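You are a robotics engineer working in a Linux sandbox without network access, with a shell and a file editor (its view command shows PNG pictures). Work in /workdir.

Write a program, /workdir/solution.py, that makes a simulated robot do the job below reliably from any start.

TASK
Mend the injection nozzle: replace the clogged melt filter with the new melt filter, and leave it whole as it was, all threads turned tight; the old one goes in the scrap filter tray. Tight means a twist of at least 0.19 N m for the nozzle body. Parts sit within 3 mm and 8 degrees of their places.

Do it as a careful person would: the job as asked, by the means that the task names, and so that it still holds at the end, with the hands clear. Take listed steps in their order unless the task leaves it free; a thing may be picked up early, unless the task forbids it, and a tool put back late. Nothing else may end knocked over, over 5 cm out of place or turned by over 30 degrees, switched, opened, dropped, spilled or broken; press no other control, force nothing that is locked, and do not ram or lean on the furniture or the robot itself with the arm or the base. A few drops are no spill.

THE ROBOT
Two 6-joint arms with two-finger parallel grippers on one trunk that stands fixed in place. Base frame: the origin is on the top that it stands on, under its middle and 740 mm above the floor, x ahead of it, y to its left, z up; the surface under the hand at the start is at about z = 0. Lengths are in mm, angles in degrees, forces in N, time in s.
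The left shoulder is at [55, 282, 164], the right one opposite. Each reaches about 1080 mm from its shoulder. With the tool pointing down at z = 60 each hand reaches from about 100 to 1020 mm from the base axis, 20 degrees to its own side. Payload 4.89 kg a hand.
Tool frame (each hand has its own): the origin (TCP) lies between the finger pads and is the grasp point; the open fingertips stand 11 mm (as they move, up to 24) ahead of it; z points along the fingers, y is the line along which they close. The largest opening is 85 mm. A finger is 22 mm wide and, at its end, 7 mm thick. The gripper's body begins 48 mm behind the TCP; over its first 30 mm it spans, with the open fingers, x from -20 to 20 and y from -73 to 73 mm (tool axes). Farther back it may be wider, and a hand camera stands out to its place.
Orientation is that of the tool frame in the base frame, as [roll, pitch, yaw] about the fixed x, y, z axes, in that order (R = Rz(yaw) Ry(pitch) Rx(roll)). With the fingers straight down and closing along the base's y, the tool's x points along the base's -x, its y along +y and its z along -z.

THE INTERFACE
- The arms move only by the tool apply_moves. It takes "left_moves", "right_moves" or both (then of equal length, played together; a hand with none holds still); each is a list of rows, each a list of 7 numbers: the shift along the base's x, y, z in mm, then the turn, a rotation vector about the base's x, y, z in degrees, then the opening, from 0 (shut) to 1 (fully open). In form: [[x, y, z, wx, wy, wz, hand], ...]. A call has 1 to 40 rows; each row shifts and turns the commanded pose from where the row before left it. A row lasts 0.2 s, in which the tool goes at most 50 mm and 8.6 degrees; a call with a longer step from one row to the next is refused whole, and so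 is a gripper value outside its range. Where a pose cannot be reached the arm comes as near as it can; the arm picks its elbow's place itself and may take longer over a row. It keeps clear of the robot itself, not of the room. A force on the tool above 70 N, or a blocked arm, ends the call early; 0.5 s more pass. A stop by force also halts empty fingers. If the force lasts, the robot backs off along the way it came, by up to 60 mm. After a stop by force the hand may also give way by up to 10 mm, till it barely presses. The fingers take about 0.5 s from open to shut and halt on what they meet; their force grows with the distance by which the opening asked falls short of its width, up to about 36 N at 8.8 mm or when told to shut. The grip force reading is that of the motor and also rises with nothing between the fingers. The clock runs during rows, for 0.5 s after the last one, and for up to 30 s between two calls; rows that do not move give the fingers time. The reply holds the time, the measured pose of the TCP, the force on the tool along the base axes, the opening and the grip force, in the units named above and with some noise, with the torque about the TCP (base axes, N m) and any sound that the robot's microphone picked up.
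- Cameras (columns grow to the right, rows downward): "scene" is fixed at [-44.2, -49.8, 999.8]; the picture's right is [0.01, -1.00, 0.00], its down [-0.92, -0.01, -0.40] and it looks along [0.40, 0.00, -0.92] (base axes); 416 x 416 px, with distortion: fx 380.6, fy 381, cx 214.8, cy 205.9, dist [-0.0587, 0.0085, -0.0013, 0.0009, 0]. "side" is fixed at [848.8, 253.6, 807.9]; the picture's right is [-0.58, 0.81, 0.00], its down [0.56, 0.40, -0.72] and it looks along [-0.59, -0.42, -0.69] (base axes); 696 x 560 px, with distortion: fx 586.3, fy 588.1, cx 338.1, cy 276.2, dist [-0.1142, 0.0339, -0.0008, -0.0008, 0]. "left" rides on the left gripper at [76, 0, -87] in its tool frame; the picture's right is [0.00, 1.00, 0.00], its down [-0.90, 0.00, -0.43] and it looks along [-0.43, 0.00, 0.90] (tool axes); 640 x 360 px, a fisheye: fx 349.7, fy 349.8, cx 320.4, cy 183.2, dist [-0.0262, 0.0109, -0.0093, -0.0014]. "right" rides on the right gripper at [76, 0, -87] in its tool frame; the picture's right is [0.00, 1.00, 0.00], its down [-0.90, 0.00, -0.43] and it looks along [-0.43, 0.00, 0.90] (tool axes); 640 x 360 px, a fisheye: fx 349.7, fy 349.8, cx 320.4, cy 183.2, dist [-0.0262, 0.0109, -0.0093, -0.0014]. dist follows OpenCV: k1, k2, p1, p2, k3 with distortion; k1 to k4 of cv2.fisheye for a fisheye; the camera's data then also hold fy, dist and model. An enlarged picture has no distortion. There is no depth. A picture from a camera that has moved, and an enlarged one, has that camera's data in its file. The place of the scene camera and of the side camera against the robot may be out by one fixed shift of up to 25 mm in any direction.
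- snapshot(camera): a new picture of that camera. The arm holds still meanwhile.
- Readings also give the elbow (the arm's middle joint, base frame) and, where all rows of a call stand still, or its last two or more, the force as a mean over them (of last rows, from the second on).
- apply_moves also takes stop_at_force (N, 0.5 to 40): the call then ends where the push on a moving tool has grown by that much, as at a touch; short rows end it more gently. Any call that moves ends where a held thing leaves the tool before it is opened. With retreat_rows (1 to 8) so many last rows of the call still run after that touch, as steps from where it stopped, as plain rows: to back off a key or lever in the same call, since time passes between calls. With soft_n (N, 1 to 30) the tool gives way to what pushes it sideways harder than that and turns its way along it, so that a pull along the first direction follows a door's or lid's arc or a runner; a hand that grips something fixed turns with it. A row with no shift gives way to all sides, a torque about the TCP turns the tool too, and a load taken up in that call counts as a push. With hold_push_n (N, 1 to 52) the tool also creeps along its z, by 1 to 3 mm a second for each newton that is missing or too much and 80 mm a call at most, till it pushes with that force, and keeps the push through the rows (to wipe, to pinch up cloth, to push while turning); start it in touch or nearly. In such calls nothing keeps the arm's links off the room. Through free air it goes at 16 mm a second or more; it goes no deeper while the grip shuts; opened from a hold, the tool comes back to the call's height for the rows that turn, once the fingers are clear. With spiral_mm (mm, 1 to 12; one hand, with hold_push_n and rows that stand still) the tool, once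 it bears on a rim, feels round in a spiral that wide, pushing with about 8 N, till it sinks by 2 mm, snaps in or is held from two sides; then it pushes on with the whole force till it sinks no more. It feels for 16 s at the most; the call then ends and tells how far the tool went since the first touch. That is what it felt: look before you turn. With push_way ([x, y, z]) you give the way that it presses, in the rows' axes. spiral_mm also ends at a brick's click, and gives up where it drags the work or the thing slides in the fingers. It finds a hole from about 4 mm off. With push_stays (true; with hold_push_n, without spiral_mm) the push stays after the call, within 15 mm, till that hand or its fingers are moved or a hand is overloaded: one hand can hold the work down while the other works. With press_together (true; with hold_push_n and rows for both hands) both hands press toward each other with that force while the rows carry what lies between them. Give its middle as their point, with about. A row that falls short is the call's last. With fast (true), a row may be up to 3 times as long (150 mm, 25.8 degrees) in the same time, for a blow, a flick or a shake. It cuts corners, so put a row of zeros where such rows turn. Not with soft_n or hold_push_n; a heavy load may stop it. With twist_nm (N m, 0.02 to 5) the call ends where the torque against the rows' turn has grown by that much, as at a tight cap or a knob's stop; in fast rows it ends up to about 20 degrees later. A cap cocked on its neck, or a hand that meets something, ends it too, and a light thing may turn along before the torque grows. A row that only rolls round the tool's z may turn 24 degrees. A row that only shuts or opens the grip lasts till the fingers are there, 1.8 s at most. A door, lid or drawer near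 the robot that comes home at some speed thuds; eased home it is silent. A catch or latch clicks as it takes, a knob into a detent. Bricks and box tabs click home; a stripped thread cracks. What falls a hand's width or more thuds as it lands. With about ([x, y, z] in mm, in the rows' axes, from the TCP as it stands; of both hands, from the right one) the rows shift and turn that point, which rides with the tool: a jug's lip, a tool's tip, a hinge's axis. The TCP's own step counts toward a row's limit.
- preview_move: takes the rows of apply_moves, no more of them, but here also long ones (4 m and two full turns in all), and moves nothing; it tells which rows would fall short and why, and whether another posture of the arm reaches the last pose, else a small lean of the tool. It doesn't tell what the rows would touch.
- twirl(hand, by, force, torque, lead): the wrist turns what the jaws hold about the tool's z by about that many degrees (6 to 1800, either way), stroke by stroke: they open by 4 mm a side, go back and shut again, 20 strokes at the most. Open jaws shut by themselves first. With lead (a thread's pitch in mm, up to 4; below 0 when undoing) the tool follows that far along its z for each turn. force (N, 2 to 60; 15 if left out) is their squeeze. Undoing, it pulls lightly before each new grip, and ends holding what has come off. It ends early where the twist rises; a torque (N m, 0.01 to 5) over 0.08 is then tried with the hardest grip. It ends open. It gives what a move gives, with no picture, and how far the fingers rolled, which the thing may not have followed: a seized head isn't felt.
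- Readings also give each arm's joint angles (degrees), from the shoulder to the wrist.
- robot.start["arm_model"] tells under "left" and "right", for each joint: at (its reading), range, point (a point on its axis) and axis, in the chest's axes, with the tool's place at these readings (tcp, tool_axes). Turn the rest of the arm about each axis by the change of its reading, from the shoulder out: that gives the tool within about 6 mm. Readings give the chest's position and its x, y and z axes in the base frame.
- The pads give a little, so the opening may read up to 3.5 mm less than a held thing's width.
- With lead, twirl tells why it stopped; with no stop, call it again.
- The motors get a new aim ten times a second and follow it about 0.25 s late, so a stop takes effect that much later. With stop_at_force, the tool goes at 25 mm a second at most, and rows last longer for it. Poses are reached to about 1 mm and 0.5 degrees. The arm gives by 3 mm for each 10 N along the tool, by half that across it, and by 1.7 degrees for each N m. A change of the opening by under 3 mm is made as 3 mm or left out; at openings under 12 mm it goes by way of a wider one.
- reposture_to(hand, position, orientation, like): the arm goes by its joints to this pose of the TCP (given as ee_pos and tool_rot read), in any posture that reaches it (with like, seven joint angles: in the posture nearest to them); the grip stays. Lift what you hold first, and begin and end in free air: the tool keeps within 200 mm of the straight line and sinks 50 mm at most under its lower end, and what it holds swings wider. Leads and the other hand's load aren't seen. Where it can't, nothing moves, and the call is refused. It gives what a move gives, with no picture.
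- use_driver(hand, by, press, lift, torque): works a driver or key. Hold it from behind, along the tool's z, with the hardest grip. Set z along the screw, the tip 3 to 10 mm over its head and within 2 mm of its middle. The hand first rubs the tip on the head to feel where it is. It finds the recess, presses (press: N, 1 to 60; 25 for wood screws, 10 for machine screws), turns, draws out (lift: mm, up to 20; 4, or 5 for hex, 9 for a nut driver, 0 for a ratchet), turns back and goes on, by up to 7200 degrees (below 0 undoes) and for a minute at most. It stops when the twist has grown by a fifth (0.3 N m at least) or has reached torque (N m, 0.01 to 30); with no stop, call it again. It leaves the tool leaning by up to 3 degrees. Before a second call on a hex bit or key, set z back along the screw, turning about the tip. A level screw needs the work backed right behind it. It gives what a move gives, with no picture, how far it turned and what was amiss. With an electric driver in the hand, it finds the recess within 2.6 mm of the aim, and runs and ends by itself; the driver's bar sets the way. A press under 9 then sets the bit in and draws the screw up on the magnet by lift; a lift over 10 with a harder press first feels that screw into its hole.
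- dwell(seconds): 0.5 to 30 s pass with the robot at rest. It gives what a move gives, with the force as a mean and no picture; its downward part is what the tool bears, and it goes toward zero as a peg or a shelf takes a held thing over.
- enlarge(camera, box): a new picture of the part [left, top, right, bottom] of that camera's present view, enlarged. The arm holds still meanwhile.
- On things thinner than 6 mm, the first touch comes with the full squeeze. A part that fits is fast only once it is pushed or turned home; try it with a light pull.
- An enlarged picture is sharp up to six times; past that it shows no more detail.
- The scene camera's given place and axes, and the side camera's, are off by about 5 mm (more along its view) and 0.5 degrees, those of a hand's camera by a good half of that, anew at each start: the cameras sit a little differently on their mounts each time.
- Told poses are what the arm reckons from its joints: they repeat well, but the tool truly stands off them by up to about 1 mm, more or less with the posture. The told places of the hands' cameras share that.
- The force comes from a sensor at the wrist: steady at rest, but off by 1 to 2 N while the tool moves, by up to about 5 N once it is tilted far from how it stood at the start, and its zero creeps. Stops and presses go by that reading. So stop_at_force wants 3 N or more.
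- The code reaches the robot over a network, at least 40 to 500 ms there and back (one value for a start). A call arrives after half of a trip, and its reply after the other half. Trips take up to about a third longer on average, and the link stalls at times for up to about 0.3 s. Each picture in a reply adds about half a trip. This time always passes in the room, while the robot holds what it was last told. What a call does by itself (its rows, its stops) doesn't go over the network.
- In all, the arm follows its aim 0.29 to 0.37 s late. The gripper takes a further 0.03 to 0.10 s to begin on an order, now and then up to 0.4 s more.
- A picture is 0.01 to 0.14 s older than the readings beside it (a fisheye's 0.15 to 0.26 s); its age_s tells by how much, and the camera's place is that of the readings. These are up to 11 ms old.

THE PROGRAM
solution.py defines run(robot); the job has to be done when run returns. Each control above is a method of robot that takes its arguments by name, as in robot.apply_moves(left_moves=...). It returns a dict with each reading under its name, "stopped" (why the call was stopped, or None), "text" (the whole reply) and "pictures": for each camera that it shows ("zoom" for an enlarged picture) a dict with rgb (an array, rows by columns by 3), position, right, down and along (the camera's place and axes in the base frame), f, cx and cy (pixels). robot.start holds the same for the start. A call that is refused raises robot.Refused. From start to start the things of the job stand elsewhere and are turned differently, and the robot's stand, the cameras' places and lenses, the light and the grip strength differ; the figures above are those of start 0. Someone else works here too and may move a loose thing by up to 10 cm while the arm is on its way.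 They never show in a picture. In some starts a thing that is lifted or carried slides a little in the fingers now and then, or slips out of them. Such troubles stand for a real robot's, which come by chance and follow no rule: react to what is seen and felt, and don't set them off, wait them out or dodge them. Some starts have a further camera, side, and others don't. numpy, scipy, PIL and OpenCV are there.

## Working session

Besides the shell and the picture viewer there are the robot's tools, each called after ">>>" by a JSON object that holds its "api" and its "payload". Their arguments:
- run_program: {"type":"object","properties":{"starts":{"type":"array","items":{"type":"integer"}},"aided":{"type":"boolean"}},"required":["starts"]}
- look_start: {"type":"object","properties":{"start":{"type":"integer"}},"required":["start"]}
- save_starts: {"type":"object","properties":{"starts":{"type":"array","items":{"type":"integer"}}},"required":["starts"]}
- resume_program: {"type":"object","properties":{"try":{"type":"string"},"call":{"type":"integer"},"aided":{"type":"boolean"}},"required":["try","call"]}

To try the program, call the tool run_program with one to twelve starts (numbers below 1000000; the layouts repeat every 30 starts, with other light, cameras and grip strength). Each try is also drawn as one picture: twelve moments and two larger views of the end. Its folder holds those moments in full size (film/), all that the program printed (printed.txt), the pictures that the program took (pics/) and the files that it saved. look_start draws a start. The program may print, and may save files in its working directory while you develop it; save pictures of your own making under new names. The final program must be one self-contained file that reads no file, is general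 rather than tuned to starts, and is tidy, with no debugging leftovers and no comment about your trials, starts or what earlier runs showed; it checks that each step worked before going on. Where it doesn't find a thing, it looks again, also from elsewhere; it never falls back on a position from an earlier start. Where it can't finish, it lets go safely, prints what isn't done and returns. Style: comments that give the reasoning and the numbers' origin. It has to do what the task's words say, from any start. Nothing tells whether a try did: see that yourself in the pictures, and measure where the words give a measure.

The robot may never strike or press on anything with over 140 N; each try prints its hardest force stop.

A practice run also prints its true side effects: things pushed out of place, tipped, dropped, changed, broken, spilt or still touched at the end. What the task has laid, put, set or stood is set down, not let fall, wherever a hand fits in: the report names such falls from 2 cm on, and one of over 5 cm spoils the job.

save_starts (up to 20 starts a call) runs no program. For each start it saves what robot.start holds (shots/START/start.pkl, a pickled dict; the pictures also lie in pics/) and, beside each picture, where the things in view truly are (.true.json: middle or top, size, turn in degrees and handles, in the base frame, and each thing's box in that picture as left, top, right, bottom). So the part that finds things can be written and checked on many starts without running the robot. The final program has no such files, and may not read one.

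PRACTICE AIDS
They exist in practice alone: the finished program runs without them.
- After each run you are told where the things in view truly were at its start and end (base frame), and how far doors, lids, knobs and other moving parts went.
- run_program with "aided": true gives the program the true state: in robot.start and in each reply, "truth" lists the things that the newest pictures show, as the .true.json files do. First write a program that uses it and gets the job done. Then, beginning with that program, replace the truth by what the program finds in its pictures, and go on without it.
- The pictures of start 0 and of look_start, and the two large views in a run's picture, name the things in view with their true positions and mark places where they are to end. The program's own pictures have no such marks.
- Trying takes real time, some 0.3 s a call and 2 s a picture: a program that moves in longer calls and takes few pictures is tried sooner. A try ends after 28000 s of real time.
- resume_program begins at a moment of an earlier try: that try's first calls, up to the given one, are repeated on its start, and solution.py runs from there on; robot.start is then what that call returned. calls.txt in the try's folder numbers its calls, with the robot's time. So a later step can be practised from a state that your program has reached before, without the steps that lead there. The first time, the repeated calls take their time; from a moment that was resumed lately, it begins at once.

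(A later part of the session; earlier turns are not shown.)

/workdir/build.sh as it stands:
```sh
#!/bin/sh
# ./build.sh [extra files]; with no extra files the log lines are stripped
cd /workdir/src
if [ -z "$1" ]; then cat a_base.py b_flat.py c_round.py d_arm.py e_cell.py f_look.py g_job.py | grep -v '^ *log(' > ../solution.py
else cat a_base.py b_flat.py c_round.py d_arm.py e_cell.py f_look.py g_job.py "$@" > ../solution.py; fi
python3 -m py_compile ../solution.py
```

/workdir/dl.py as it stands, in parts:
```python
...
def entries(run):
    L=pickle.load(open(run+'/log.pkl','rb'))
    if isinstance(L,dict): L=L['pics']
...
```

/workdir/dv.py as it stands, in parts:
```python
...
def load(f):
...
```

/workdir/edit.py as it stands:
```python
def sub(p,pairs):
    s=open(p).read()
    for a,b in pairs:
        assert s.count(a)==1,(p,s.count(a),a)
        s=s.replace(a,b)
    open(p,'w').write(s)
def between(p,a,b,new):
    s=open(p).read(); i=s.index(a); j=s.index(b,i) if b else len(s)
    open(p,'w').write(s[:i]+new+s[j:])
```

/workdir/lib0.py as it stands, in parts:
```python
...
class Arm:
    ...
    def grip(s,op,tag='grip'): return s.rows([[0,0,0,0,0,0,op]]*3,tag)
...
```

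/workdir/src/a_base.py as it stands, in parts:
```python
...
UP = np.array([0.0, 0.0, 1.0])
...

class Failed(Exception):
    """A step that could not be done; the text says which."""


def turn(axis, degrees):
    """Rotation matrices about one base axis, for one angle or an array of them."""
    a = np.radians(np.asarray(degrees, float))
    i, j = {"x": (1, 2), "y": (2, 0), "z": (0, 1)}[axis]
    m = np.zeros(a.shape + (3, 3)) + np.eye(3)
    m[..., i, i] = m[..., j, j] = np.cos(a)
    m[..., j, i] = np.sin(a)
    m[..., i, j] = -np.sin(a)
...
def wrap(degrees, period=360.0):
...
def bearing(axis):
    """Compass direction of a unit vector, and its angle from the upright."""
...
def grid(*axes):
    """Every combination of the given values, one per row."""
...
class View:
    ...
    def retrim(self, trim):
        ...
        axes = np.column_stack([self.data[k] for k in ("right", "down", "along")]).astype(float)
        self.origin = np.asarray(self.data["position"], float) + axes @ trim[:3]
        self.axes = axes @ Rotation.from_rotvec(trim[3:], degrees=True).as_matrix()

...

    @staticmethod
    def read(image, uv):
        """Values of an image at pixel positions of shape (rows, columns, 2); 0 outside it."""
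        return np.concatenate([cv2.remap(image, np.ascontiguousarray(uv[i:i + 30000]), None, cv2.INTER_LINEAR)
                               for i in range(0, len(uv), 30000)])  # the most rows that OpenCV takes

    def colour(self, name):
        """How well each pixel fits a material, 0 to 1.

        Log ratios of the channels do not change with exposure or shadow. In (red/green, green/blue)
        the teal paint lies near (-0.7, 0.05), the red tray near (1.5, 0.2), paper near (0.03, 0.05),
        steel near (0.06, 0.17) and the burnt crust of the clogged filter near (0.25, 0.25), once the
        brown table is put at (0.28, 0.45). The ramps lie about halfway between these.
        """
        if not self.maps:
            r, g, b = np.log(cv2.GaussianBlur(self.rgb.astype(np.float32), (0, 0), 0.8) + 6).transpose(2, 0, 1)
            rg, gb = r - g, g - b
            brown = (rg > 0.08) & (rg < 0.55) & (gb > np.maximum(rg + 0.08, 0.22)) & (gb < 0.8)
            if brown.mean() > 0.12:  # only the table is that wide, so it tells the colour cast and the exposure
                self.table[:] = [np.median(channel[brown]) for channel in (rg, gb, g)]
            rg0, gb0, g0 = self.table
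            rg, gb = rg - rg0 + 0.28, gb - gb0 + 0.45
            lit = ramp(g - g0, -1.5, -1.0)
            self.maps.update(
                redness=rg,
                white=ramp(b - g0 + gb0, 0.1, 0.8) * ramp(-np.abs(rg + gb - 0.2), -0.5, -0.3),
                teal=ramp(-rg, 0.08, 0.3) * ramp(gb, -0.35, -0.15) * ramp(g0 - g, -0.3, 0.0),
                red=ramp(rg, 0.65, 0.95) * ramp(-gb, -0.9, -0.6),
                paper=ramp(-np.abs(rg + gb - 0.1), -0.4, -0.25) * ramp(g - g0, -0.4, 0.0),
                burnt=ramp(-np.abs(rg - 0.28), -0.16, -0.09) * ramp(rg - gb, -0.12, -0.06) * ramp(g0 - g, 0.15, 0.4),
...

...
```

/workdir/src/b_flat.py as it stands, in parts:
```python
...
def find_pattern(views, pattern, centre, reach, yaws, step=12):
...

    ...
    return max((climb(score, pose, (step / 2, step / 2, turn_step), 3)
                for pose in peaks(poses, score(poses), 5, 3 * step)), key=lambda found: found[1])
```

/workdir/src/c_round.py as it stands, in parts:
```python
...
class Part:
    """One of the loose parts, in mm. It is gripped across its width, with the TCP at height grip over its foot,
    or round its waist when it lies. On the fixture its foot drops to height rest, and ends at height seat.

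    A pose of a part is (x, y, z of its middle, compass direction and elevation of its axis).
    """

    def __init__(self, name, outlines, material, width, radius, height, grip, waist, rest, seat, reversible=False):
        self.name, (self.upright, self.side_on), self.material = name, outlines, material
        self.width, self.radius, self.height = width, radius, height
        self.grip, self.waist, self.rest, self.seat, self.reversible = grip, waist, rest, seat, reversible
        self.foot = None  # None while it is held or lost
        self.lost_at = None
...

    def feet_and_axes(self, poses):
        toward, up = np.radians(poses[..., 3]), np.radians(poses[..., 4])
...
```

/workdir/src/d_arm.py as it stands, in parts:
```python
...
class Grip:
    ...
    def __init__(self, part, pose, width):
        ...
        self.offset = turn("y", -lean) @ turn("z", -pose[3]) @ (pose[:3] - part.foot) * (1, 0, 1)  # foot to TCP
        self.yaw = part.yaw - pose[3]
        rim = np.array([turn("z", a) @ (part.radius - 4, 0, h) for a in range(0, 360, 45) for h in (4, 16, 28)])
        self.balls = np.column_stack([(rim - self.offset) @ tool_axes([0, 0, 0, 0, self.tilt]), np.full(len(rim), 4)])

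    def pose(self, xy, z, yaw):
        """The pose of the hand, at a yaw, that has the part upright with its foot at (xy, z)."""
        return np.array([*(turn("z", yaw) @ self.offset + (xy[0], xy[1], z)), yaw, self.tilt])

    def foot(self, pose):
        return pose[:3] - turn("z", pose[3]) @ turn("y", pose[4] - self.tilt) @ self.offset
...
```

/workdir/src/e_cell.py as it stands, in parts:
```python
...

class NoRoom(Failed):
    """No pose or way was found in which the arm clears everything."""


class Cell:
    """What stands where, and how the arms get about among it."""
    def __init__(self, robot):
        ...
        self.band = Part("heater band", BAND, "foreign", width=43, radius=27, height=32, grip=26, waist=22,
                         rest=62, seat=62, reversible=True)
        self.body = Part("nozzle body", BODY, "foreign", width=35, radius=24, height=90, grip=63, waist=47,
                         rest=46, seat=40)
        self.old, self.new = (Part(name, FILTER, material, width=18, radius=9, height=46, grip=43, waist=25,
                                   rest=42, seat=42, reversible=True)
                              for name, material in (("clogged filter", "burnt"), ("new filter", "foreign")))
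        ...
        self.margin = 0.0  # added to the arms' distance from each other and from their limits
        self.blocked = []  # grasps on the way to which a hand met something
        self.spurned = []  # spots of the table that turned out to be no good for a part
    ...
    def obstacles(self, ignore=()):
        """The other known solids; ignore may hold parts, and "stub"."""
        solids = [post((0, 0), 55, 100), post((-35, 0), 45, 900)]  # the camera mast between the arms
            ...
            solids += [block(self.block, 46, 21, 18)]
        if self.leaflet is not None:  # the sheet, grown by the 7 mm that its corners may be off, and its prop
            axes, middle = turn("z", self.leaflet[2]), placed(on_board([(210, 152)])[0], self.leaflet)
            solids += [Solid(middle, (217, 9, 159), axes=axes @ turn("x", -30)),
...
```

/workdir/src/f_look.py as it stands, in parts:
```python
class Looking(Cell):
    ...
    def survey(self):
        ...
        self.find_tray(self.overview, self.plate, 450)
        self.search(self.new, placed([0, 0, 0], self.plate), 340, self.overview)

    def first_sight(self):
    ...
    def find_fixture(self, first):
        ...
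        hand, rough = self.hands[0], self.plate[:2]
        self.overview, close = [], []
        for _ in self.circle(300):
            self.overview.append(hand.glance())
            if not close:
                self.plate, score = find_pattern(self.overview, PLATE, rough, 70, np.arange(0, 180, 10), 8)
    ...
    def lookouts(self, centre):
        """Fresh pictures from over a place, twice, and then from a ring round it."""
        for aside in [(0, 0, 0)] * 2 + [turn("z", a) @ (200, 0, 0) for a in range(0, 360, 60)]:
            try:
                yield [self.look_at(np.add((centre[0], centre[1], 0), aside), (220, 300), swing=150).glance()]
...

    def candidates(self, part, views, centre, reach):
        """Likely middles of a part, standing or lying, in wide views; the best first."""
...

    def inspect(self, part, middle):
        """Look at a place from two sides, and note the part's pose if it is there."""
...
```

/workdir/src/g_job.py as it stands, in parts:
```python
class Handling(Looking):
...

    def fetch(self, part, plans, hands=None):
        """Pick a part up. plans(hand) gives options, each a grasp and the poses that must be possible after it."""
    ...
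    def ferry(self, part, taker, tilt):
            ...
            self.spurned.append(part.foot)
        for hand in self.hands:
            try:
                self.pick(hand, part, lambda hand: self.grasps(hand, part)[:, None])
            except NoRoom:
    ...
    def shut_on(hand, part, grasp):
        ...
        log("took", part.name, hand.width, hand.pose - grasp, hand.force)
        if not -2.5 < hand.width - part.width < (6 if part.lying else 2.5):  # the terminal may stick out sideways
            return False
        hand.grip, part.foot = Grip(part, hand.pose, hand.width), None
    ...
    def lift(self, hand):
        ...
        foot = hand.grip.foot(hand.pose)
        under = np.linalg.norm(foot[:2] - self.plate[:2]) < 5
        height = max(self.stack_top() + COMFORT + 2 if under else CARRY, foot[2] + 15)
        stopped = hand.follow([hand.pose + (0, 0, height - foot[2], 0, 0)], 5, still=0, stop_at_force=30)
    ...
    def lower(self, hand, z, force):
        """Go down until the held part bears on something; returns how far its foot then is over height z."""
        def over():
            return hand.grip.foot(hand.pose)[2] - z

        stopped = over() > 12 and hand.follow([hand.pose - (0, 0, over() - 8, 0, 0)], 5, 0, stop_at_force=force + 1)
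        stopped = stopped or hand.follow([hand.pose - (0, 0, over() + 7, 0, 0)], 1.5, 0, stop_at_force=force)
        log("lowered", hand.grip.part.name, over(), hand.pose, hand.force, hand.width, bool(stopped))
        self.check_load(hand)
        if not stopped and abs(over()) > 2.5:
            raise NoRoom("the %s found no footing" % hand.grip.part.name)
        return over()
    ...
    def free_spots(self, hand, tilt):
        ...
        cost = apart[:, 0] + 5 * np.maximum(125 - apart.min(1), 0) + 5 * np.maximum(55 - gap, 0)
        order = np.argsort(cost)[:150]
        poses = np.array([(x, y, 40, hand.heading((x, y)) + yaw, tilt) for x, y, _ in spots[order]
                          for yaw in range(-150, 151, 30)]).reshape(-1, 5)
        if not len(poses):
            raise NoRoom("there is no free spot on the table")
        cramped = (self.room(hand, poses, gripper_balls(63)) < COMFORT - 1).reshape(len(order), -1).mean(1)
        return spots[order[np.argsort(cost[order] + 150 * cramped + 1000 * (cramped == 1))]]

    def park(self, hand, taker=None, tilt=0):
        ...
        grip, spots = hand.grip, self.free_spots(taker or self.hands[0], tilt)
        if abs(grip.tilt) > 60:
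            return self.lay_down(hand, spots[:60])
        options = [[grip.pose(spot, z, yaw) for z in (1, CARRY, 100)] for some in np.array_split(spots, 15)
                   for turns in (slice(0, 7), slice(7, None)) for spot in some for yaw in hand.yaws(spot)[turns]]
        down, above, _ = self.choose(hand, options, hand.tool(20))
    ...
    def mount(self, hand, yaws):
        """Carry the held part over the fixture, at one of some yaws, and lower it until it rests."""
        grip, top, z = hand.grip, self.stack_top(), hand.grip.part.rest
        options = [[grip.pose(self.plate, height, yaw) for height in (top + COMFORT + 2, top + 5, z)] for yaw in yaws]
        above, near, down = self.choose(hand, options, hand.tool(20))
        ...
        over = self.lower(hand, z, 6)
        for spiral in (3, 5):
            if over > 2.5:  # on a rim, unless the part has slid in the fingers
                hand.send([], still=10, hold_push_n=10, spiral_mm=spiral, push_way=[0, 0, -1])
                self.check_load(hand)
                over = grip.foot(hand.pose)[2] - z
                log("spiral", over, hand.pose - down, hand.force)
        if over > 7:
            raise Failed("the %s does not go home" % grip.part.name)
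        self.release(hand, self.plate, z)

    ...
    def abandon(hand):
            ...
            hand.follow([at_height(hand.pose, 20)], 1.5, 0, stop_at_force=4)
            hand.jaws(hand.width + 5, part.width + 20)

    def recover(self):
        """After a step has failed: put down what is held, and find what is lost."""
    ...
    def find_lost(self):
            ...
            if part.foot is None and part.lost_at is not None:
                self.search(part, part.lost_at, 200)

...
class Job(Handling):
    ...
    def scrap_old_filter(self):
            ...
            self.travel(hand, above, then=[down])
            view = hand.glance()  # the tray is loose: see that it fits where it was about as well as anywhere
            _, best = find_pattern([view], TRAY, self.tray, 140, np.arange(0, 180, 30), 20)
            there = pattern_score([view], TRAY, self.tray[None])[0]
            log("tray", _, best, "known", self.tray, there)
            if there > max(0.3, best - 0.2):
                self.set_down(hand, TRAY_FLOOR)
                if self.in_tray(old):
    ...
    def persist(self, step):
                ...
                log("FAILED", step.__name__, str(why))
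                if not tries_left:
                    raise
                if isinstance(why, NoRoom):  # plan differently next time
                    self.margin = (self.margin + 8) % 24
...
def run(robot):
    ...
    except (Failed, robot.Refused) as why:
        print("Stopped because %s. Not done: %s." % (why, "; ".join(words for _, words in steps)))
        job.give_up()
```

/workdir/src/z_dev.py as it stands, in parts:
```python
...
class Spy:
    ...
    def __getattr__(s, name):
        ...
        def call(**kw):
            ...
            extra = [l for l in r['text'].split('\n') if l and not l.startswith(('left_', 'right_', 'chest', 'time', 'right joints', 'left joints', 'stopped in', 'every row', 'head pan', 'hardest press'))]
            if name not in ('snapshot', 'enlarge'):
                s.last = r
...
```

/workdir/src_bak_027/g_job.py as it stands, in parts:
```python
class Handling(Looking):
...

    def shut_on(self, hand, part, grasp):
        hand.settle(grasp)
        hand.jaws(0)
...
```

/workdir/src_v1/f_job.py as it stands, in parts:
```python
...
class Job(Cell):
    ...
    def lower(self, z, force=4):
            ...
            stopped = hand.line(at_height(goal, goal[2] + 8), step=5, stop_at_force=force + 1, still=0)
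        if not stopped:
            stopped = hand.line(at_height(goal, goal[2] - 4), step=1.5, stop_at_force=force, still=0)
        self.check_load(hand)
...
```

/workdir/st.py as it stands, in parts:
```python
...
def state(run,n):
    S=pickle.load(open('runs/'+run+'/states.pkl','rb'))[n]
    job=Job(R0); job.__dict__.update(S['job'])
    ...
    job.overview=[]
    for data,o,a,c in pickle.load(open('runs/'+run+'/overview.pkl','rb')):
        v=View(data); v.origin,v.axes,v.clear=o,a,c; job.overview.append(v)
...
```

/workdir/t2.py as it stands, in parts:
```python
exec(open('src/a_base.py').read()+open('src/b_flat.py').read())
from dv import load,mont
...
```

View /workdir/v/a.png

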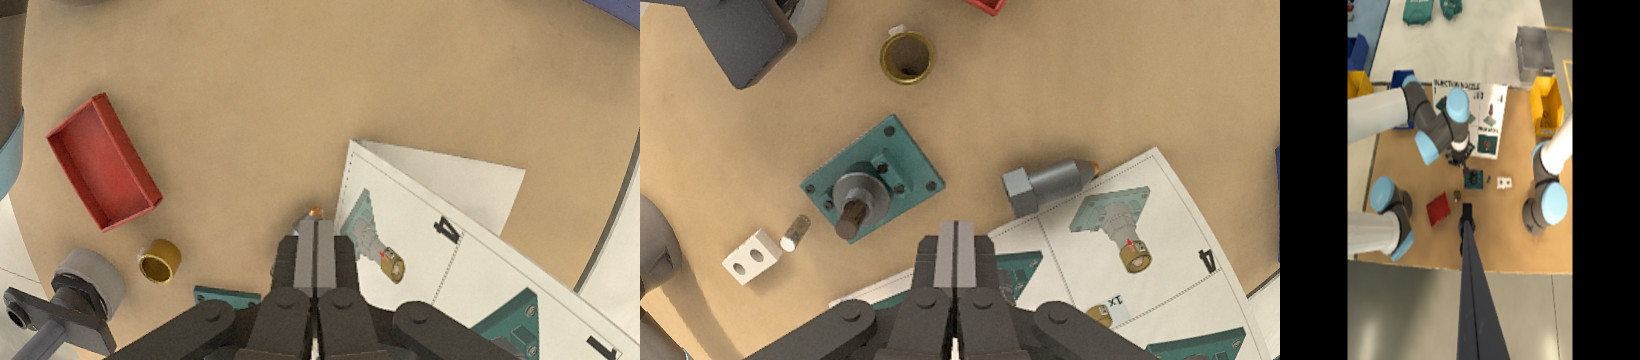

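```bash
cd /workdir && rm -rf src_bak_030 && cp -r src src_bak_030 && cat > e8.py <<'E'
from edit import *
# ---- base
sub('src/a_base.py',[('''class Failed(Exception):
    """A step that could not be done; the text says which."""
''','''class Failed(Exception):
    """A step that could not be done; the text says which."""


class NoRoom(Failed):
    """No pose or way was found in which the arm clears everything."""


class Gone(Failed):
    """A part that shows from nowhere, so that trying again is of no use."""
''')])
sub('src/e_cell.py',[('''class NoRoom(Failed):
    """No pose or way was found in which the arm clears everything."""


''',''),
('''rest=62, seat=62, reversible=True)''','''rim=106, rest=62, seat=62, reversible=True)'''),
('''rest=46, seat=40)''','''rim=STUB_TOP, rest=46, seat=40)'''),
('''rest=42, seat=42, reversible=True)''','''rim=STUB_TOP, rest=42, seat=42, reversible=True)'''),
('''ignore may hold parts, and "stub".''','''ignore may hold parts, "stub" and "leaflet".'''),
('''        if self.leaflet is not None:  # the sheet, grown by the 7 mm that its corners may be off, and its prop
''','''        if self.leaflet is not None and "leaflet" not in ignore:
            # The sheet, grown by the 7 mm that its corners may be off, and its prop.
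'''),
('''# grasps on the way to which a hand met something''','''# grasps that met something other than their part'''),
])
sub('src/c_round.py',[('''    or round its waist when it lies. On the fixture its foot drops to height rest, and ends at height seat.
''','''    or round its waist when it lies. On the fixture its foot has to pass an edge at height rim, then drops to
    height rest, and ends at height seat.
'''),
('''    def __init__(self, name, outlines, material, width, radius, height, grip, waist, rest, seat, reversible=False):
''','''    def __init__(self, name, outlines, material, width, radius, height, grip, waist, rim, rest, seat,
                 reversible=False):
'''),
('''        self.width, self.radius, self.height = width, radius, height
        self.grip, self.waist, self.rest, self.seat, self.reversible = grip, waist, rest, seat, reversible
''','''        self.width, self.radius, self.height, self.grip, self.waist = width, radius, height, grip, waist
        self.rim, self.rest, self.seat, self.reversible = rim, rest, seat, reversible
'''),
('''    def feet_and_axes(self, poses):''','''    def across(self, pose):
        """The size of the part between the fingers of a hand at a pose."""
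        return self.height if abs(self.axis @ tool_axes(pose)[:, 1]) > 0.7 else self.width

    def feet_and_axes(self, poses):'''),
])
sub('src/b_flat.py',[('''                for pose in peaks(poses, score(poses), 5, 3 * step)), key=lambda found: found[1])
''','''                for pose in peaks(poses, score(poses), 5, 3 * step)), key=lambda found: found[1])


def shoved(views, pattern, place):
    """The place of a light thing that may have been pushed: the known one, unless another fits clearly better."""
    if place is None:
        return None
    found, score = find_pattern(views, pattern, place, 100, place[2] + span(40, 10), 10)
    return found if score > max(0.45, pattern_score(views, pattern, place[None])[0] + 0.1) else place
''')])
# ---- grip
between('src/d_arm.py','''        self.yaw = part.yaw - pose[3]
''','''    def pose(self, xy, z, yaw):''','''        self.yaw = part.yaw - pose[3]
        self.can_stand = abs(axis[1]) < 0.7 and abs(self.tilt) < 60  # any flatter, the hand would meet the table
        solid = part.solid()
        rim = [turn("z", a) @ (part.radius - 4, 0, h - part.height / 2)
               for a in range(0, 360, 45) for h in np.linspace(4, min(part.height, 50) - 4, 4)]
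        centres = (solid.centre + rim @ solid.axes.T - pose[:3]) @ tool_axes(pose)
        self.balls = np.column_stack([centres, np.full(len(rim), 4)])

''')
# ---- looking
sub('src/f_look.py',[('''        self.search(self.new, placed([0, 0, 0], self.plate), 340, self.overview)
''','''        self.search(self.new, placed([0, 0, 0], self.plate))
        for view in self.overview:  # from here on they stand for the table without the parts
            view.hide(self.new.solid().balls(10), 7)
'''),
('''        self.overview, close = [], []
        for _ in self.circle(300):
            self.overview.append(hand.glance())
''','''        self.posts, self.overview, close = [], [], []
        for pose in self.circle(300):
            self.posts.append(pose)
            self.overview.append(hand.glance())
'''),
('''        """Fresh pictures from over a place, twice, and then from a ring round it."""
        for aside in [(0, 0, 0)] * 2 + [turn("z", a) @ (200, 0, 0) for a in range(0, 360, 60)]:
''','''        """Fresh pictures from over a place, twice, and then from a ring round it."""
        for aside in [(0, 0, 0)] * 2 + [turn("z", a) @ (220, 0, 0) for a in range(0, 360, 45)]:
'''),
])
between('src/f_look.py','    def candidates(','    def inspect(','''    def look_round(self):
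        """Take the overview's pictures again. A part that fell may have pushed other things, so find those anew."""
        hand, views = self.hands[0], []
        for pose in self.posts:
            self.travel(hand, pose)
            views.append(hand.glance())
        self.leaflet = shoved(views, LEAFLET, self.leaflet)
        self.tray = shoved(views, TRAY, self.tray)
        self.block = shoved(views, BLOCK, self.block)
        log("leaflet", self.leaflet, "tray", self.tray, "block", self.block)
        return views

    def open_table(self, views, z):
        """Spots at a height where a part may have got to; in the views, what is known to stand there is hidden."""
        spots = grid(self.plate[0] + span(450, 3), self.plate[1] + span(450, 3), [z])
        spots = spots[np.linalg.norm(spots[:, :2] - self.plate[:2], axis=1) < 450]  # beyond stand other people's bins
        known = [solid.balls(10) for solid in self.obstacles(["leaflet"])]
        if self.leaflet is not None:  # its foot stays in sight, since that is where rolling things end up
            known.append(placed(on_board(grid(np.arange(0, 421, 10), np.arange(0, 251, 10))), self.leaflet))
            spots = spots[block(self.leaflet, 210, 92, 100).distance(spots) > 0]
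        for view in views:
            view.hide(np.vstack(known), 7)
        return spots

    def candidates(self, part, views, before=()):
        """Likely middles of a part, standing or lying, in wide views; the best first.

        What also shows in the views before, taken from the same poses, is not the part.
        """
        spots = self.open_table(views, part.width / 2)
        busy, coloured = np.zeros((2, len(spots)), bool)
        for view in views:  # the table is plain, so only spots with edges near them need be tried
            edges = cv2.blur(np.linalg.norm(view.edges(1), axis=2) * view.clear, (25, 25))
            busy |= view.read(edges, view.pixels(spots[:, None]))[:, 0] > 1.3 * np.median(edges[view.clear > 0])
            coloured |= shown([view], part.material, spots[:, None])[:, 0] > 0.5
        found = [np.zeros((0, 6))]
        for where, height, slants in ((busy, part.height / 2, [(0, 90)]),
                                      (busy & coloured, part.width / 2, grid(np.arange(0, 360, 15), [0]))):
            middles = at_height(spots[where], height)
            for _ in range(3):  # what would be inside a thing may be on top of it
                middles[self.distance(middles - (0, 0, height - 3), ["leaflet"]) < 0, 2] += 6
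            middles = middles[self.distance(middles, ["leaflet"]) > 0.2 * part.width]
            poses = np.hstack([np.repeat(middles, len(slants), 0), np.tile(slants, (len(middles), 1))])
            if len(poses):
                scores = part.scores(views, poses, 1.2)
                if before:
                    scores -= np.maximum(part.scores(before, poses, 1.2), 0)
                else:  # the fixture's screws pass for a filter on top of it
                    scores -= 0.004 * (poses[:, 2] - height)
                found.append(np.column_stack([poses, (scores.mean(0) + scores.max(0)) / 2]))
        found = np.vstack(found)
        found = found[found[:, 5] > (0.1 if len(views) > 1 else 0.22)]  # one view alone is more easily fooled
        log("candidates", *peaks(found, found[:, 5], 3, 30) if len(found) else [])
        return [pose[:3] for pose in peaks(found, found[:, 5], 3, 30)] if len(found) else []

    def likely_places(self, part, centre):
        """Where to look closely for a part: back on the fixture if it was lost there, then what wide views suggest."""
        if centre[2] > 35 and np.linalg.norm(centre[:2] - self.plate[:2]) < 25:
            yield placed([0, 0, part.rest + part.height / 2], self.plate)
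        if part.lost_at is None:
            yield from self.candidates(part, self.overview)
        yield from self.candidates(part, self.look_round(), self.overview)
        for views in self.lookouts(centre):
            yield from self.candidates(part, views)

    def search(self, part, centre):
        """Find a part that may have got anywhere from a place, and see how it rests."""
        self.floor, part.foot, tried = 0.0, None, []
        for hand in self.hands:
            self.draw_back(hand, 170)
        self.floor = 100.0  # over any part that stands on the table
        for place in self.likely_places(part, centre):
            tried.append(place)
            if sum(np.linalg.norm(place - other) < 10 for other in tried) <= 2 and self.inspect(part, place):
                self.floor = 0.0
                return self.find_terminal() if part is self.band and not part.lying else None
        raise Gone("the %s is not in sight" % part.name)

''')
# ---- handling
between('src/g_job.py','''    @staticmethod
    def grasps(''','    def fetch(','''    @staticmethod
    def low_grasp(part, point, depth, yaw, tilt, aside=0):
        """The pose in which the leading corner of the pads goes some depth past a point of a lying part's axis."""
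        depth = min(depth, part.width / 2 - 2.5, point[2] - 2.5)  # 2.5 mm short of what the part lies on
        pose = np.array([0, 0, 0, yaw, tilt], float)
        corner = (aside - 11 * np.sign(tilt), 0, fingertips(part.across(pose)))
        pose[:3] = point - depth * UP - tool_axes(pose) @ corner
        return pose

    def grasps(self, hand, part, tilts=TILTS):
        """Poses in which a hand can take a part across its width, the best first."""
        if not part.lying:
            return hand.facing(part.foot + part.grip * UP, tilts)
        # Best is a slant toward the part's top by half the turn that will stand it up.
        axes = [part.axis, -part.axis] if part.reversible and part.axis[2] < 0.3 else [part.axis]
        poses = []
        for share, depth, side, axis in itertools.product((0.5, 0.4, 0.6, 0, -0.25, 0.25, -0.5), (15, 4), (1, -1), axes):
            toward, lean = bearing(axis)
            waist = part.middle + (part.waist - part.height / 2) * axis
            poses.append(self.low_grasp(part, waist, depth, toward + 90 * (1 - side), side * share * lean))
        return np.array(poses)

    def end_grasps(self, hand, part):
        """Poses that take a short lying part by its ends, for when it has rolled up against something."""
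        toward, _ = bearing(part.axis)
        return np.array([self.low_grasp(part, part.middle, 5, toward + side, tilt, aside)
                         for tilt in TILTS for aside in ((0,) if tilt else (0, 6, -6)) for side in (90, -90)])

''')
between('src/g_job.py','''        for hand in self.hands:
            try:
                self.pick(hand, part, lambda hand: self.grasps(hand, part)[:, None])''','''    @staticmethod
    def lose(''','''        kinds = [self.grasps, self.end_grasps] if part.lying and part.height < 65 else [self.grasps]
        for snug, grasps, hand in itertools.product((False, True), kinds, self.hands):
            try:
                self.pick(hand, part, lambda hand: grasps(hand, part)[:, None], snug)
            except NoRoom:
                continue
            self.lift(hand)
            self.park(hand, taker, tilt)
            return self.find_lost()
        raise NoRoom("neither hand reaches the %s" % part.name)

    def pick(self, hand, part, plans, snug=False):
        """Look at a part from just over it, go down round it and shut the fingers; returns the hand.

        A snug pick opens less, and lets the fingers brush what stands beside the part.
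        """
        for _ in range(4):
            options = np.array(plans(hand))
            if not len(options):
                raise NoRoom("the %s cannot be taken where it has to go" % part.name)
            size = part.across(options[0, 0])
            opening = size + (9 if snug else 20)
            tool = np.vstack([gripper_balls(size)[:12], gripper_balls(opening)])  # the fingers shut and open
            tool[:24, 3] -= 9 * snug
            tried = [any((np.abs(grasp - pose) < (10, 10, 10, 25, 25)).all() for pose in self.blocked)
                     for grasp in hand.unwound(options[:, 0])]
            options = options if all(tried) else options[np.logical_not(tried)]
            top = self.stack_top() if self.mounted(part) else part.top[2] + part.lying * part.radius
            lifted = options[:, :1] + (0, 0, CARRY + (top - part.foot[2] if self.mounted(part) else 0), 0, 0)
            options = np.concatenate([options, lifted, backed(options[:, :1], top - options[:, :1, 2] + 70)], 1)
            grasp, *later, above = self.choose(hand, options, tool, [part])
            hand.jaws(opening)
            self.travel(hand, above, then=[grasp, *later])
            foot, yaw = part.foot, part.yaw
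            if not part.lying and not self.measure(hand, part):
                break
            if np.linalg.norm(part.foot - foot) > 5 or abs(wrap(part.yaw - yaw)) > 12 and part is self.band:
                continue
            grasp[:3] += part.foot - foot
            near = backed(grasp, top - grasp[2] + 32)  # the fingertips are still over the part's top
            stopped = hand.follow([near], 10, still=0) or hand.follow([grasp], 5, stop_at_force=8)
            if not stopped and self.shut_on(hand, part, grasp):
                return hand
            self.blocked.append(grasp)
            hand.jaws(opening)
            hand.follow([above], 10)
            break
        raise self.lose(part, part.foot, "the %s is not where it was" % part.name)

''')
sub('src/g_job.py',[('''    @staticmethod
    def shut_on(hand, part, grasp):
        """Shut the fingers; returns whether they stopped at the part's width."""''','''    def shut_on(self, hand, part, grasp):
        """Shut the fingers; returns whether they stopped at the part's size."""'''),
('''        if not -2.5 < hand.width - part.width < (6 if part.lying else 2.5):  # the terminal may stick out sideways
''','''        terminal = 6 if part is self.band and part.lying else 0  # it may stick out sideways
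        if not -2.5 < hand.width - part.across(grasp) < 2 + terminal:
'''),
('''        under = np.linalg.norm(foot[:2] - self.plate[:2]) < 5
''','''        under = np.linalg.norm(foot[:2] - self.plate[:2]) < 15
'''),
('''        """Go down until the held part bears on something; returns how far its foot then is over height z."""
''','''        """Go down until the held part bears on something; returns how far its foot then is over height z.

        It may have slid up between the fingers, so the way goes on 20 mm past that height.
        """
'''),
('over() + 7, 0, 0)], 1.5','over() + 20, 0, 0)], 1.5'),
('''        if not stopped and abs(over()) > 2.5:
''','''        if not stopped:
'''),
('''        order = np.argsort(cost)[:150]
        poses = np.array([(x, y, 40, hand.heading((x, y)) + yaw, tilt) for x, y, _ in spots[order]
                          for yaw in range(-150, 151, 30)]).reshape(-1, 5)
        if not len(poses):
            raise NoRoom("there is no free spot on the table")
        cramped = (self.room(hand, poses, gripper_balls(63)) < COMFORT - 1).reshape(len(order), -1).mean(1)
        return spots[order[np.argsort(cost[order] + 150 * cramped + 1000 * (cramped == 1))]]
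''','''        least = np.inf
        for some in np.array_split(np.argsort(cost), len(spots) // 40 + 1):
            if not len(some) or cost[some[0]] > least + 60:  # none of the rest can come near the best
                cost[some] += 150
                continue
            poses = np.array([(x, y, 40, hand.heading((x, y)) + yaw, tilt) for x, y, _ in spots[some]
                              for yaw in range(-150, 151, 30)])
            cramped = (self.room(hand, poses, gripper_balls(63)) < COMFORT - 1).reshape(len(some), -1).mean(1)
            cost[some] += 150 * cramped + 1000 * (cramped == 1)
            least = min(least, cost[some].min())
        return spots[np.argsort(cost)]
'''),
('''        if abs(grip.tilt) > 60:
            return self.lay_down(hand, spots[:60])
        options = [[grip.pose(spot, z, yaw) for z in (1, CARRY, 100)] for some in np.array_split(spots, 15)
''','''        if not grip.can_stand:
            return self.lay_down(hand, spots)
        options = [[grip.pose(spot, z, yaw) for z in (1, CARRY, 100)]
                   for some in np.array_split(spots, len(spots) // 10 + 1)
'''),
('''        for spiral in (3, 5):
            if over > 2.5:  # on a rim, unless the part has slid in the fingers
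''','''        for spiral in (3, 5):
            # It is on the rim, or has slid down in the fingers. Higher up, it hangs too far askew to be felt in.
            if 2.5 < over < part.rim - z + 8:
'''),
('''        grip, top, z = hand.grip, self.stack_top(), hand.grip.part.rest
''','''        grip, part = hand.grip, hand.grip.part
        top, z = self.stack_top(), part.rest
'''),
('''        if over > 7:
            raise Failed("the %s does not go home" % grip.part.name)
''','''        if over > min(part.rim - z - 4, 12) or np.linalg.norm((hand.pose - down)[:2]) > 9:
            raise Failed("the %s does not go home" % part.name)
'''),
('''            hand.jaws(hand.width + 5, part.width + 20)

    def recover''','''            hand.jaws(hand.width + 5, hand.width + 20)

    def recover'''),
('''                self.search(part, part.lost_at, 200)''','''                self.search(part, part.lost_at)'''),
('''            view = hand.glance()  # the tray is loose: see that it fits where it was about as well as anywhere
            _, best = find_pattern([view], TRAY, self.tray, 140, np.arange(0, 180, 30), 20)
            there = pattern_score([view], TRAY, self.tray[None])[0]
            log("tray", _, best, "known", self.tray, there)
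            if there > max(0.3, best - 0.2):
''','''            # The tray is loose. The hand hides more than half of it, so it need only fit as well as it does anywhere.
            view = hand.glance()
            _, there = find_pattern([view], TRAY, self.tray, 4, self.tray[2] + span(4, 4), 4)
            _, best = find_pattern([view], TRAY, self.tray, 140, np.arange(0, 180, 30), 20)
            log("tray", _, best, "known", self.tray, there)
            if there > max(0.2, best - 0.12):
'''),
('''                if not tries_left:
                    raise
''','''                if not tries_left or isinstance(why, Gone):
                    raise
'''),
])
E
python3 e8.py && ./build.sh z_dev.py && grep -n "lowered" runs/029*/log.txt | grep -c False;  grep -h "lowered" runs/0[23]*/log.txt | grep False | cut -c1-150 | head
```

```text
0
#89 t=213 lowered clogged filter 1.00 [161.3 212.2  48.2  46.7  -0.1] [-0.4  0.6 -0.4] 18.00 False
#111 t=261 lowered clogged filter 0.80 [161.6 213.3  48.3  46.7  -0.2] [ 0.   0.2 -0.3] 18.00 False
#133 t=309 lowered clogged filter 1.10 [162.5 212.8  48.5  46.7   0.1] [ 0.   0.4 -0.3] 18.00 False
#156 t=359 lowered clogged filter 1.80 [162.  212.7  48.6  46.4   0. ] [-0.6 -0.1 -0.8] 18.00 False
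#178 t=407 lowered clogged filter -0.20 [161.7 212.9  47.4  46.7   0.2] [-0.3  0.1  0. ] 18.00 False
#200 t=454 lowered clogged filter 0.40 [162.  212.8  47.8  47.    0.2] [ 0.3 -0.1 -0.8] 18.00 False
#222 t=501 lowered clogged filter 1.70 [161.5 213.3  48.3  46.7   0.1] [-0.2  0.2 -1.2] 18.00 False
#244 t=548 lowered clogged filter 2.20 [161.7 212.7  49.4  46.7   0.4] [ 0.   0.2 -0.3] 18.00 False
#147 t=370 lowered new filter -6.60 [836.2  68.3  37.4  89.8  10.1] [-0.5  0.2  3.2] 17.60 False
#153 t=384 lowered new filter -6.60 [835.7  68.7  37.4  89.8  10. ] [ 0.2 -0.5  0.2] 17.60 False
```

```bash
cd /workdir && cat > e9.py <<'E'
from edit import *
sub('src/g_job.py',[('''        if not stopped:
            raise NoRoom("the %s found no footing"''','''        if not stopped and abs(over()) > 2.5:
            raise NoRoom("the %s found no footing"''')])
E
python3 e9.py; cat > src/z_res.py <<'E'


# ---- resume from a saved state: resume.txt has lines "RUN CALL [python]"; the one that matches the hands is taken
import json
def _load(f):
    c = json.load(open(f.replace('.png', '.json')))
    for k in ('position', 'right', 'down', 'along'): c[k] = np.array(c[k], float)
    c['rgb'] = cv2.imread(f)[:, :, ::-1].copy(); return c
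def _run(robot):
    now = robot.start
    def off(line):
        S = pickle.load(open('/workdir/runs/%s/states.pkl' % line.split()[0], 'rb'))[int(line.split()[1])]
        return sum(np.linalg.norm(d['pose'][:3] - now[d['side'] + '_ee_pos']) for d, _ in S['hands'])
    line = min(open('/workdir/resume.txt').read().strip().split('\n'), key=off)
    print('resuming', line, 'off', round(off(line), 1))
    run_dir, n = line.split()[:2]; n = int(n); run_dir = '/workdir/runs/' + run_dir
    robot.start = pickle.load(open('/workdir/shots/%d/start.pkl' % (int(run_dir.split('start')[1]) % 30), 'rb'))
    states = pickle.load(open(run_dir + '/states.pkl', 'rb'))
    job = Job(robot); robot.n = n
    S = states[n]
    job.__dict__.update(S['job'])
    for p, d in zip(job.parts, S['parts']): p.__dict__.update(d)
    job.hands.sort(key=lambda h: h.side != S['hands'][0][0]['side'])
    for h, (d, g) in zip(job.hands, S['hands']):
        h.lens = _load(run_dir + '/pics/000_%s.png' % h.side) if 'lens_cam' not in d else {**d['lens_cam'], 'rgb': np.zeros((360, 640, 3), np.uint8)}
        h.__dict__.update(d); h.update(now)
        if g:
            h.grip = Grip.__new__(Grip); h.grip.can_stand = abs(g[1]['tilt']) < 60; h.grip.__dict__.update(g[1]); h.grip.part = [p for p in job.parts if p.name == g[0]][0]
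        h.lens_cam = {k: v for k, v in h.lens.items() if k != 'rgb'}
    if 'posts' not in job.__dict__:
        job.posts = [e['pose'] for e in pickle.load(open(run_dir + '/log.pkl', 'rb')) if e['name'] == 'snapshot'][:3]
    job.overview = []
    for data, o, a, c in pickle.load(open(run_dir + '/overview.pkl', 'rb')):
        v = View(data); v.origin, v.axes, v.clear = o, a, c; job.overview.append(v)
    steps = [s for s, _ in job.steps()]; steps = steps[[s.__name__ for s in steps].index(S['step']):]
    exec(' '.join(line.split(' ', 2)[2:]), globals(), locals())
    try:
        for step in steps: job.persist(step)
    except Failed as why:
        print('Not done:', why)
E
./build.sh z_dev.py z_res.py; grep -h "FAILED\|STEP\|LETGO" runs/030_start45/log.txt | cut -c1-100 | head -20; grep -h "FAILED\|STEP" runs/029_start125/log.txt | cut -c1-100 | head -7; timeout 500 python3 fake.py 5 7 13 | grep -v "^   " 
```

```text
#0 t=0 STEP survey
#27 t=49 STEP take_off_band
#42 t=93 STEP take_off_body
#74 t=180 STEP scrap_old_filter
#85 t=208 LETGO clogged filter [866.6   0.1  53.5] 0.00
#85 t=208 FAILED scrap_old_filter the clogged filter left the fingers
#118 t=277 STEP fit_new_filter
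#134 t=308 LETGO new filter kept
#141 t=353 FAILED fit_new_filter the new filter does not go home
#147 t=370 FAILED fit_new_filter the new filter found no footing
#153 t=384 FAILED fit_new_filter the new filter found no footing
#159 t=399 FAILED fit_new_filter the new filter found no footing
#165 t=414 FAILED fit_new_filter the new filter found no footing
#171 t=428 FAILED fit_new_filter the new filter found no footing
#177 t=443 FAILED fit_new_filter the new filter found no footing
#183 t=457 FAILED fit_new_filter the new filter found no footing
#0 t=0 STEP survey
#27 t=39 STEP take_off_band
#43 t=78 STEP take_off_body
#75 t=152 STEP scrap_old_filter
#87 t=174 FAILED scrap_old_filter the clogged filter left the fingers
#244 t=581 FAILED scrap_old_filter the left arm did not get where it was sent (stopped in row 31 (le
#246 t=585 FAILED scrap_old_filter the left arm did not get where it was sent (stopped in row 17 (le
5  ok left rows 1080 cpu 36 min room 9 max tries 27 waits 1 tilts [0, 0, 40, 0, 0, 0] []
7  ok left rows 1032 cpu 37 min room 9 max tries 20 waits 0 tilts [0, 0, 50, 10, 0, 0] []
13  ok left rows 1007 cpu 35 min room 9 max tries 14 waits 0 tilts [0, 0, 50, 10, 0, 0] []
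```

```bash
cd /workdir && cat > e9.py <<'E'
from edit import *
sub('src/g_job.py',[('''        return spots[np.argsort(cost)]
''','''        return spots[np.argsort(cost)[:200]]
'''),('''        options = [[grip.pose(spot, z, yaw) for z in (1, CARRY, 100)]
                   for some in np.array_split(spots, len(spots) // 10 + 1)
''','''        options = [[grip.pose(spot, z, yaw) for z in (1, CARRY, 100)] for some in np.array_split(spots, 20)
''')])
E
python3 e9.py; ./build.sh z_dev.py z_res.py; cat > resume.txt <<'E'
030_start48 92
030_start59 125
030_start36 85
030_start30 108
030_start41 91
030_start37 76
030_start45 141
030_start35 76
030_start55 252
029_start125 87
030_start44 73
E
python3 - <<'E'
import pickle
for l in open('/workdir/resume.txt'):
    r,n=l.split(); print(r,n,int(n) in pickle.load(open('/workdir/runs/%s/states.pkl'%r,'rb')))
E
cat > w6.py <<'E'
from st import *
import time
j=state('030_start37',76); h=j.hands[0]; t=time.time(); s=j.free_spots(h,0); print(s[:5],time.time()-t)
E
python3 w6.py; timeout 500 python3 fake.py 5 | grep -v "^   "
```

```text
030_start48 92 True
030_start59 125 True
030_start36 85 True
030_start30 108 True
030_start41 91 True
030_start37 76 True
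030_start45 141 True
030_start35 76 True
030_start55 252 True
029_start125 87 True
030_start44 73 True
[[939.1  263.32   0.  ]
 [954.1  368.32   0.  ]
 [939.1  278.32   0.  ]
 [954.1  353.32   0.  ]
 [954.1  383.32   0.  ]] 0.8230328559875488
5  ok left rows 1080 cpu 15 min room 9 max tries 27 waits 1 tilts [0, 0, 40, 0, 0, 0] []
```

```bash
cd /workdir && cat > w6.py <<'E'
from st import *
import time,traceback
j=state('030_start37',76); h=j.hands[0]; h.grip.can_stand=True
print(h.pose,j.hands[1].pose,j.leaflet)
dl.log=print
Hand.can_follow=lambda *a: 1/0
try: j.park(h)
except Exception: print(traceback.format_exc()[-900:])
E
python3 w6.py
```

```text
[849.2 187.5 167.2  62.3  -0. ] [ 533.1 -174.2  336.2   -0.    -0. ] [634.   64.5 100. ]
parking nozzle body [714.05 367.96  64.3   82.27   0.1 ]
travel left [714.05 367.96  78.3   82.27   0.1 ] room 12.0 need 11.0 tries 14 wait 0 start 12.0
Traceback (most recent call last):
  File "/workdir/w6.py", line 7, in <module>
    try: j.park(h)
         ~~~~~~^^^
  File "<string>", line 1446, in park
  File "<string>", line 964, in travel
  File "/workdir/w6.py", line 6, in <lambda>
    Hand.can_follow=lambda *a: 1/0
                               ~^~
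ZeroDivisionError: division by zero
```

>>> {"api": "resume_program", "payload": {"try": "030_start48", "call": 92, "aided": true}}

```text
start 48: the program ran to its end; ended at 702 s after 183 calls; force stops 0; side effects: none; picture: runs/031_start48/film.png
truly, at the start (base frame, mm): new melt filter middle [194.0, -137.0, 23.0], turned 80.0 degrees; heater band middle [197.0, -40.0, 78.0], turned -90.0 degrees; nozzle body middle [200.0, -40.0, 85.0], turned -90.0 degrees; scrap top [66.0, 177.0, 4.0], turned -62.0 degrees; nozzle leaflet middle [366.0, -1.0, 133.0], turned -85.0 degrees; parts bin middle [550.0, -560.0, 60.0], turned -89.0 degrees; sealing ring middle [552.0, -531.0, 8.0], turned 180.0 degrees; sealing ring middle [491.0, -532.0, 8.0], turned -180.0 degrees; sealing ring middle [549.0, -588.0, 8.0], turned 180.0 degrees; sealing ring middle [490.0, -586.0, 8.0], turned -180.0 degrees
truly, at the end (base frame, mm): new melt filter middle [200.0, -40.0, 65.0], turned 87.0 degrees; heater band middle [197.0, -39.0, 78.0], turned -92.0 degrees; nozzle body middle [200.0, -40.0, 85.0], turned -32.0 degrees; clogged melt filter middle [51.0, 170.0, 27.0], turned -29.0 degrees; scrap top [66.0, 177.0, 4.0], turned -62.0 degrees; parts bin middle [550.0, 480.0, 60.0], turned -89.0 degrees
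resuming 030_start48 92 off 0.6
#236 FAILED slide_on_band the heater band is not where it was
```

>>> {"api": "resume_program", "payload": {"try": "030_start59", "call": 125, "aided": true}}

```text
start 59: the program ran to its end; ended at 638 s after 171 calls; force stops 0; side effects: none; picture: runs/032_start59/film.png
truly, at the start (base frame, mm): new melt filter middle [281.0, -237.0, 23.0], turned -164.0 degrees; heater band middle [247.0, -140.0, 78.0], turned -90.0 degrees; nozzle body middle [250.0, -140.0, 85.0], turned -90.0 degrees; scrap top [156.0, 62.0, 4.0], turned -126.0 degrees; nozzle leaflet middle [422.0, -89.0, 133.0], turned -93.0 degrees; sealing ring middle [541.0, -632.0, 8.0], turned -180.0 degrees; parts bin middle [600.0, -660.0, 60.0], turned -89.0 degrees; sealing ring middle [602.0, -631.0, 8.0], turned 180.0 degrees; sealing ring middle [540.0, -686.0, 8.0], turned -180.0 degrees; sealing ring middle [599.0, -688.0, 8.0], turned 180.0 degrees; filter block middle [240.0, -340.0, 9.0], turned -90.0 degrees
truly, at the end (base frame, mm): new melt filter middle [250.0, -140.0, 65.0], turned -40.0 degrees; heater band middle [247.0, -140.0, 78.0], turned -89.0 degrees; nozzle body middle [250.0, -140.0, 85.0], turned -92.0 degrees; clogged melt filter middle [157.0, 63.0, 27.0], turned -86.0 degrees; scrap top [156.0, 62.0, 4.0], turned -126.0 degrees; parts bin middle [600.0, 380.0, 60.0], turned -89.0 degrees
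resuming 030_start59 125 off 0.6
```

>>> {"api": "resume_program", "payload": {"try": "030_start36", "call": 85, "aided": true}}

```text
start 36: the program ran to its end; ended at 717 s after 235 calls; force stops 0; side effects: none; picture: runs/033_start36/film.png
truly, at the start (base frame, mm): new melt filter middle [259.0, -18.0, 23.0], turned -164.0 degrees; heater band middle [247.0, 60.0, 78.0], turned -90.0 degrees; nozzle body middle [250.0, 60.0, 85.0], turned -90.0 degrees; scrap top [130.0, 190.0, 4.0], turned -98.0 degrees; nozzle leaflet middle [454.0, -36.0, 133.0], turned -77.0 degrees; parts bin middle [600.0, 580.0, 60.0], turned -89.0 degrees; brass bush middle [526.0, 540.0, 15.0], turned 180.0 degrees; brass bush middle [524.0, 579.0, 15.0], turned 180.0 degrees; brass bush middle [524.0, 620.0, 15.0], turned 180.0 degrees; brass bush middle [576.0, 622.0, 15.0], turned 180.0 degrees
truly, at the end (base frame, mm): new melt filter middle [250.0, 60.0, 65.0], turned -158.0 degrees; heater band middle [247.0, 59.0, 78.0], turned -90.0 degrees; nozzle body middle [250.0, 60.0, 85.0], turned -89.0 degrees; clogged melt filter middle [148.0, 186.0, 27.0], turned 26.0 degrees; scrap top [130.0, 189.0, 4.0], turned -98.0 degrees
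resuming 030_start36 85 off 0.4
#109 FAILED scrap_old_filter the clogged filter is not where it was
#132 FAILED scrap_old_filter the clogged filter is not where it was
#157 FAILED scrap_old_filter the clogged filter is not where it was
```

>>> {"api": "resume_program", "payload": {"try": "030_start41", "call": 91, "aided": true}}

```text
start 41: the program ran to its end; ended at 890 s after 295 calls; force stops 0; side effects: none; picture: runs/034_start41/film.png
truly, at the start (base frame, mm): new melt filter middle [930.0, 169.0, 23.0], turned -81.0 degrees; heater band middle [853.0, 190.0, 78.0], turned 90.0 degrees; nozzle body middle [850.0, 190.0, 85.0], turned 90.0 degrees; scrap top [958.0, -23.0, 4.0], turned 100.0 degrees; nozzle leaflet middle [582.0, 279.0, 133.0], turned 76.0 degrees; brass bush middle [574.0, -290.0, 15.0], turned 0.0 degrees; parts bin middle [500.0, -330.0, 60.0], turned 91.0 degrees; brass bush middle [576.0, -329.0, 15.0], turned 0.0 degrees; brass bush middle [576.0, -371.0, 15.0], turned 0.0 degrees; brass bush middle [524.0, -372.0, 15.0], turned 0.0 degrees
truly, at the end (base frame, mm): new melt filter middle [850.0, 190.0, 65.0], turned -63.0 degrees; heater band middle [853.0, 191.0, 78.0], turned 91.0 degrees; nozzle body middle [850.0, 190.0, 85.0], turned 92.0 degrees; clogged melt filter middle [943.0, -25.0, 27.0], turned -155.0 degrees; scrap top [958.0, -23.0, 4.0], turned 100.0 degrees; nozzle leaflet middle [582.0, 279.0, 133.0], turned 76.0 degrees; parts bin middle [500.0, -330.0, 60.0], turned 91.0 degrees; brass bush middle [574.0, -290.0, 15.0], turned 0.0 degrees; brass bush middle [576.0, -329.0, 15.0], turned 0.0 degrees; brass bush middle [524.0, -372.0, 15.0], turned 0.0 degrees; brass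 bush middle [576.0, -371.0, 15.0], turned 0.0 degrees
resuming 030_start41 91 off 0.6
#181 FAILED fit_new_filter the new filter is not where it was
```

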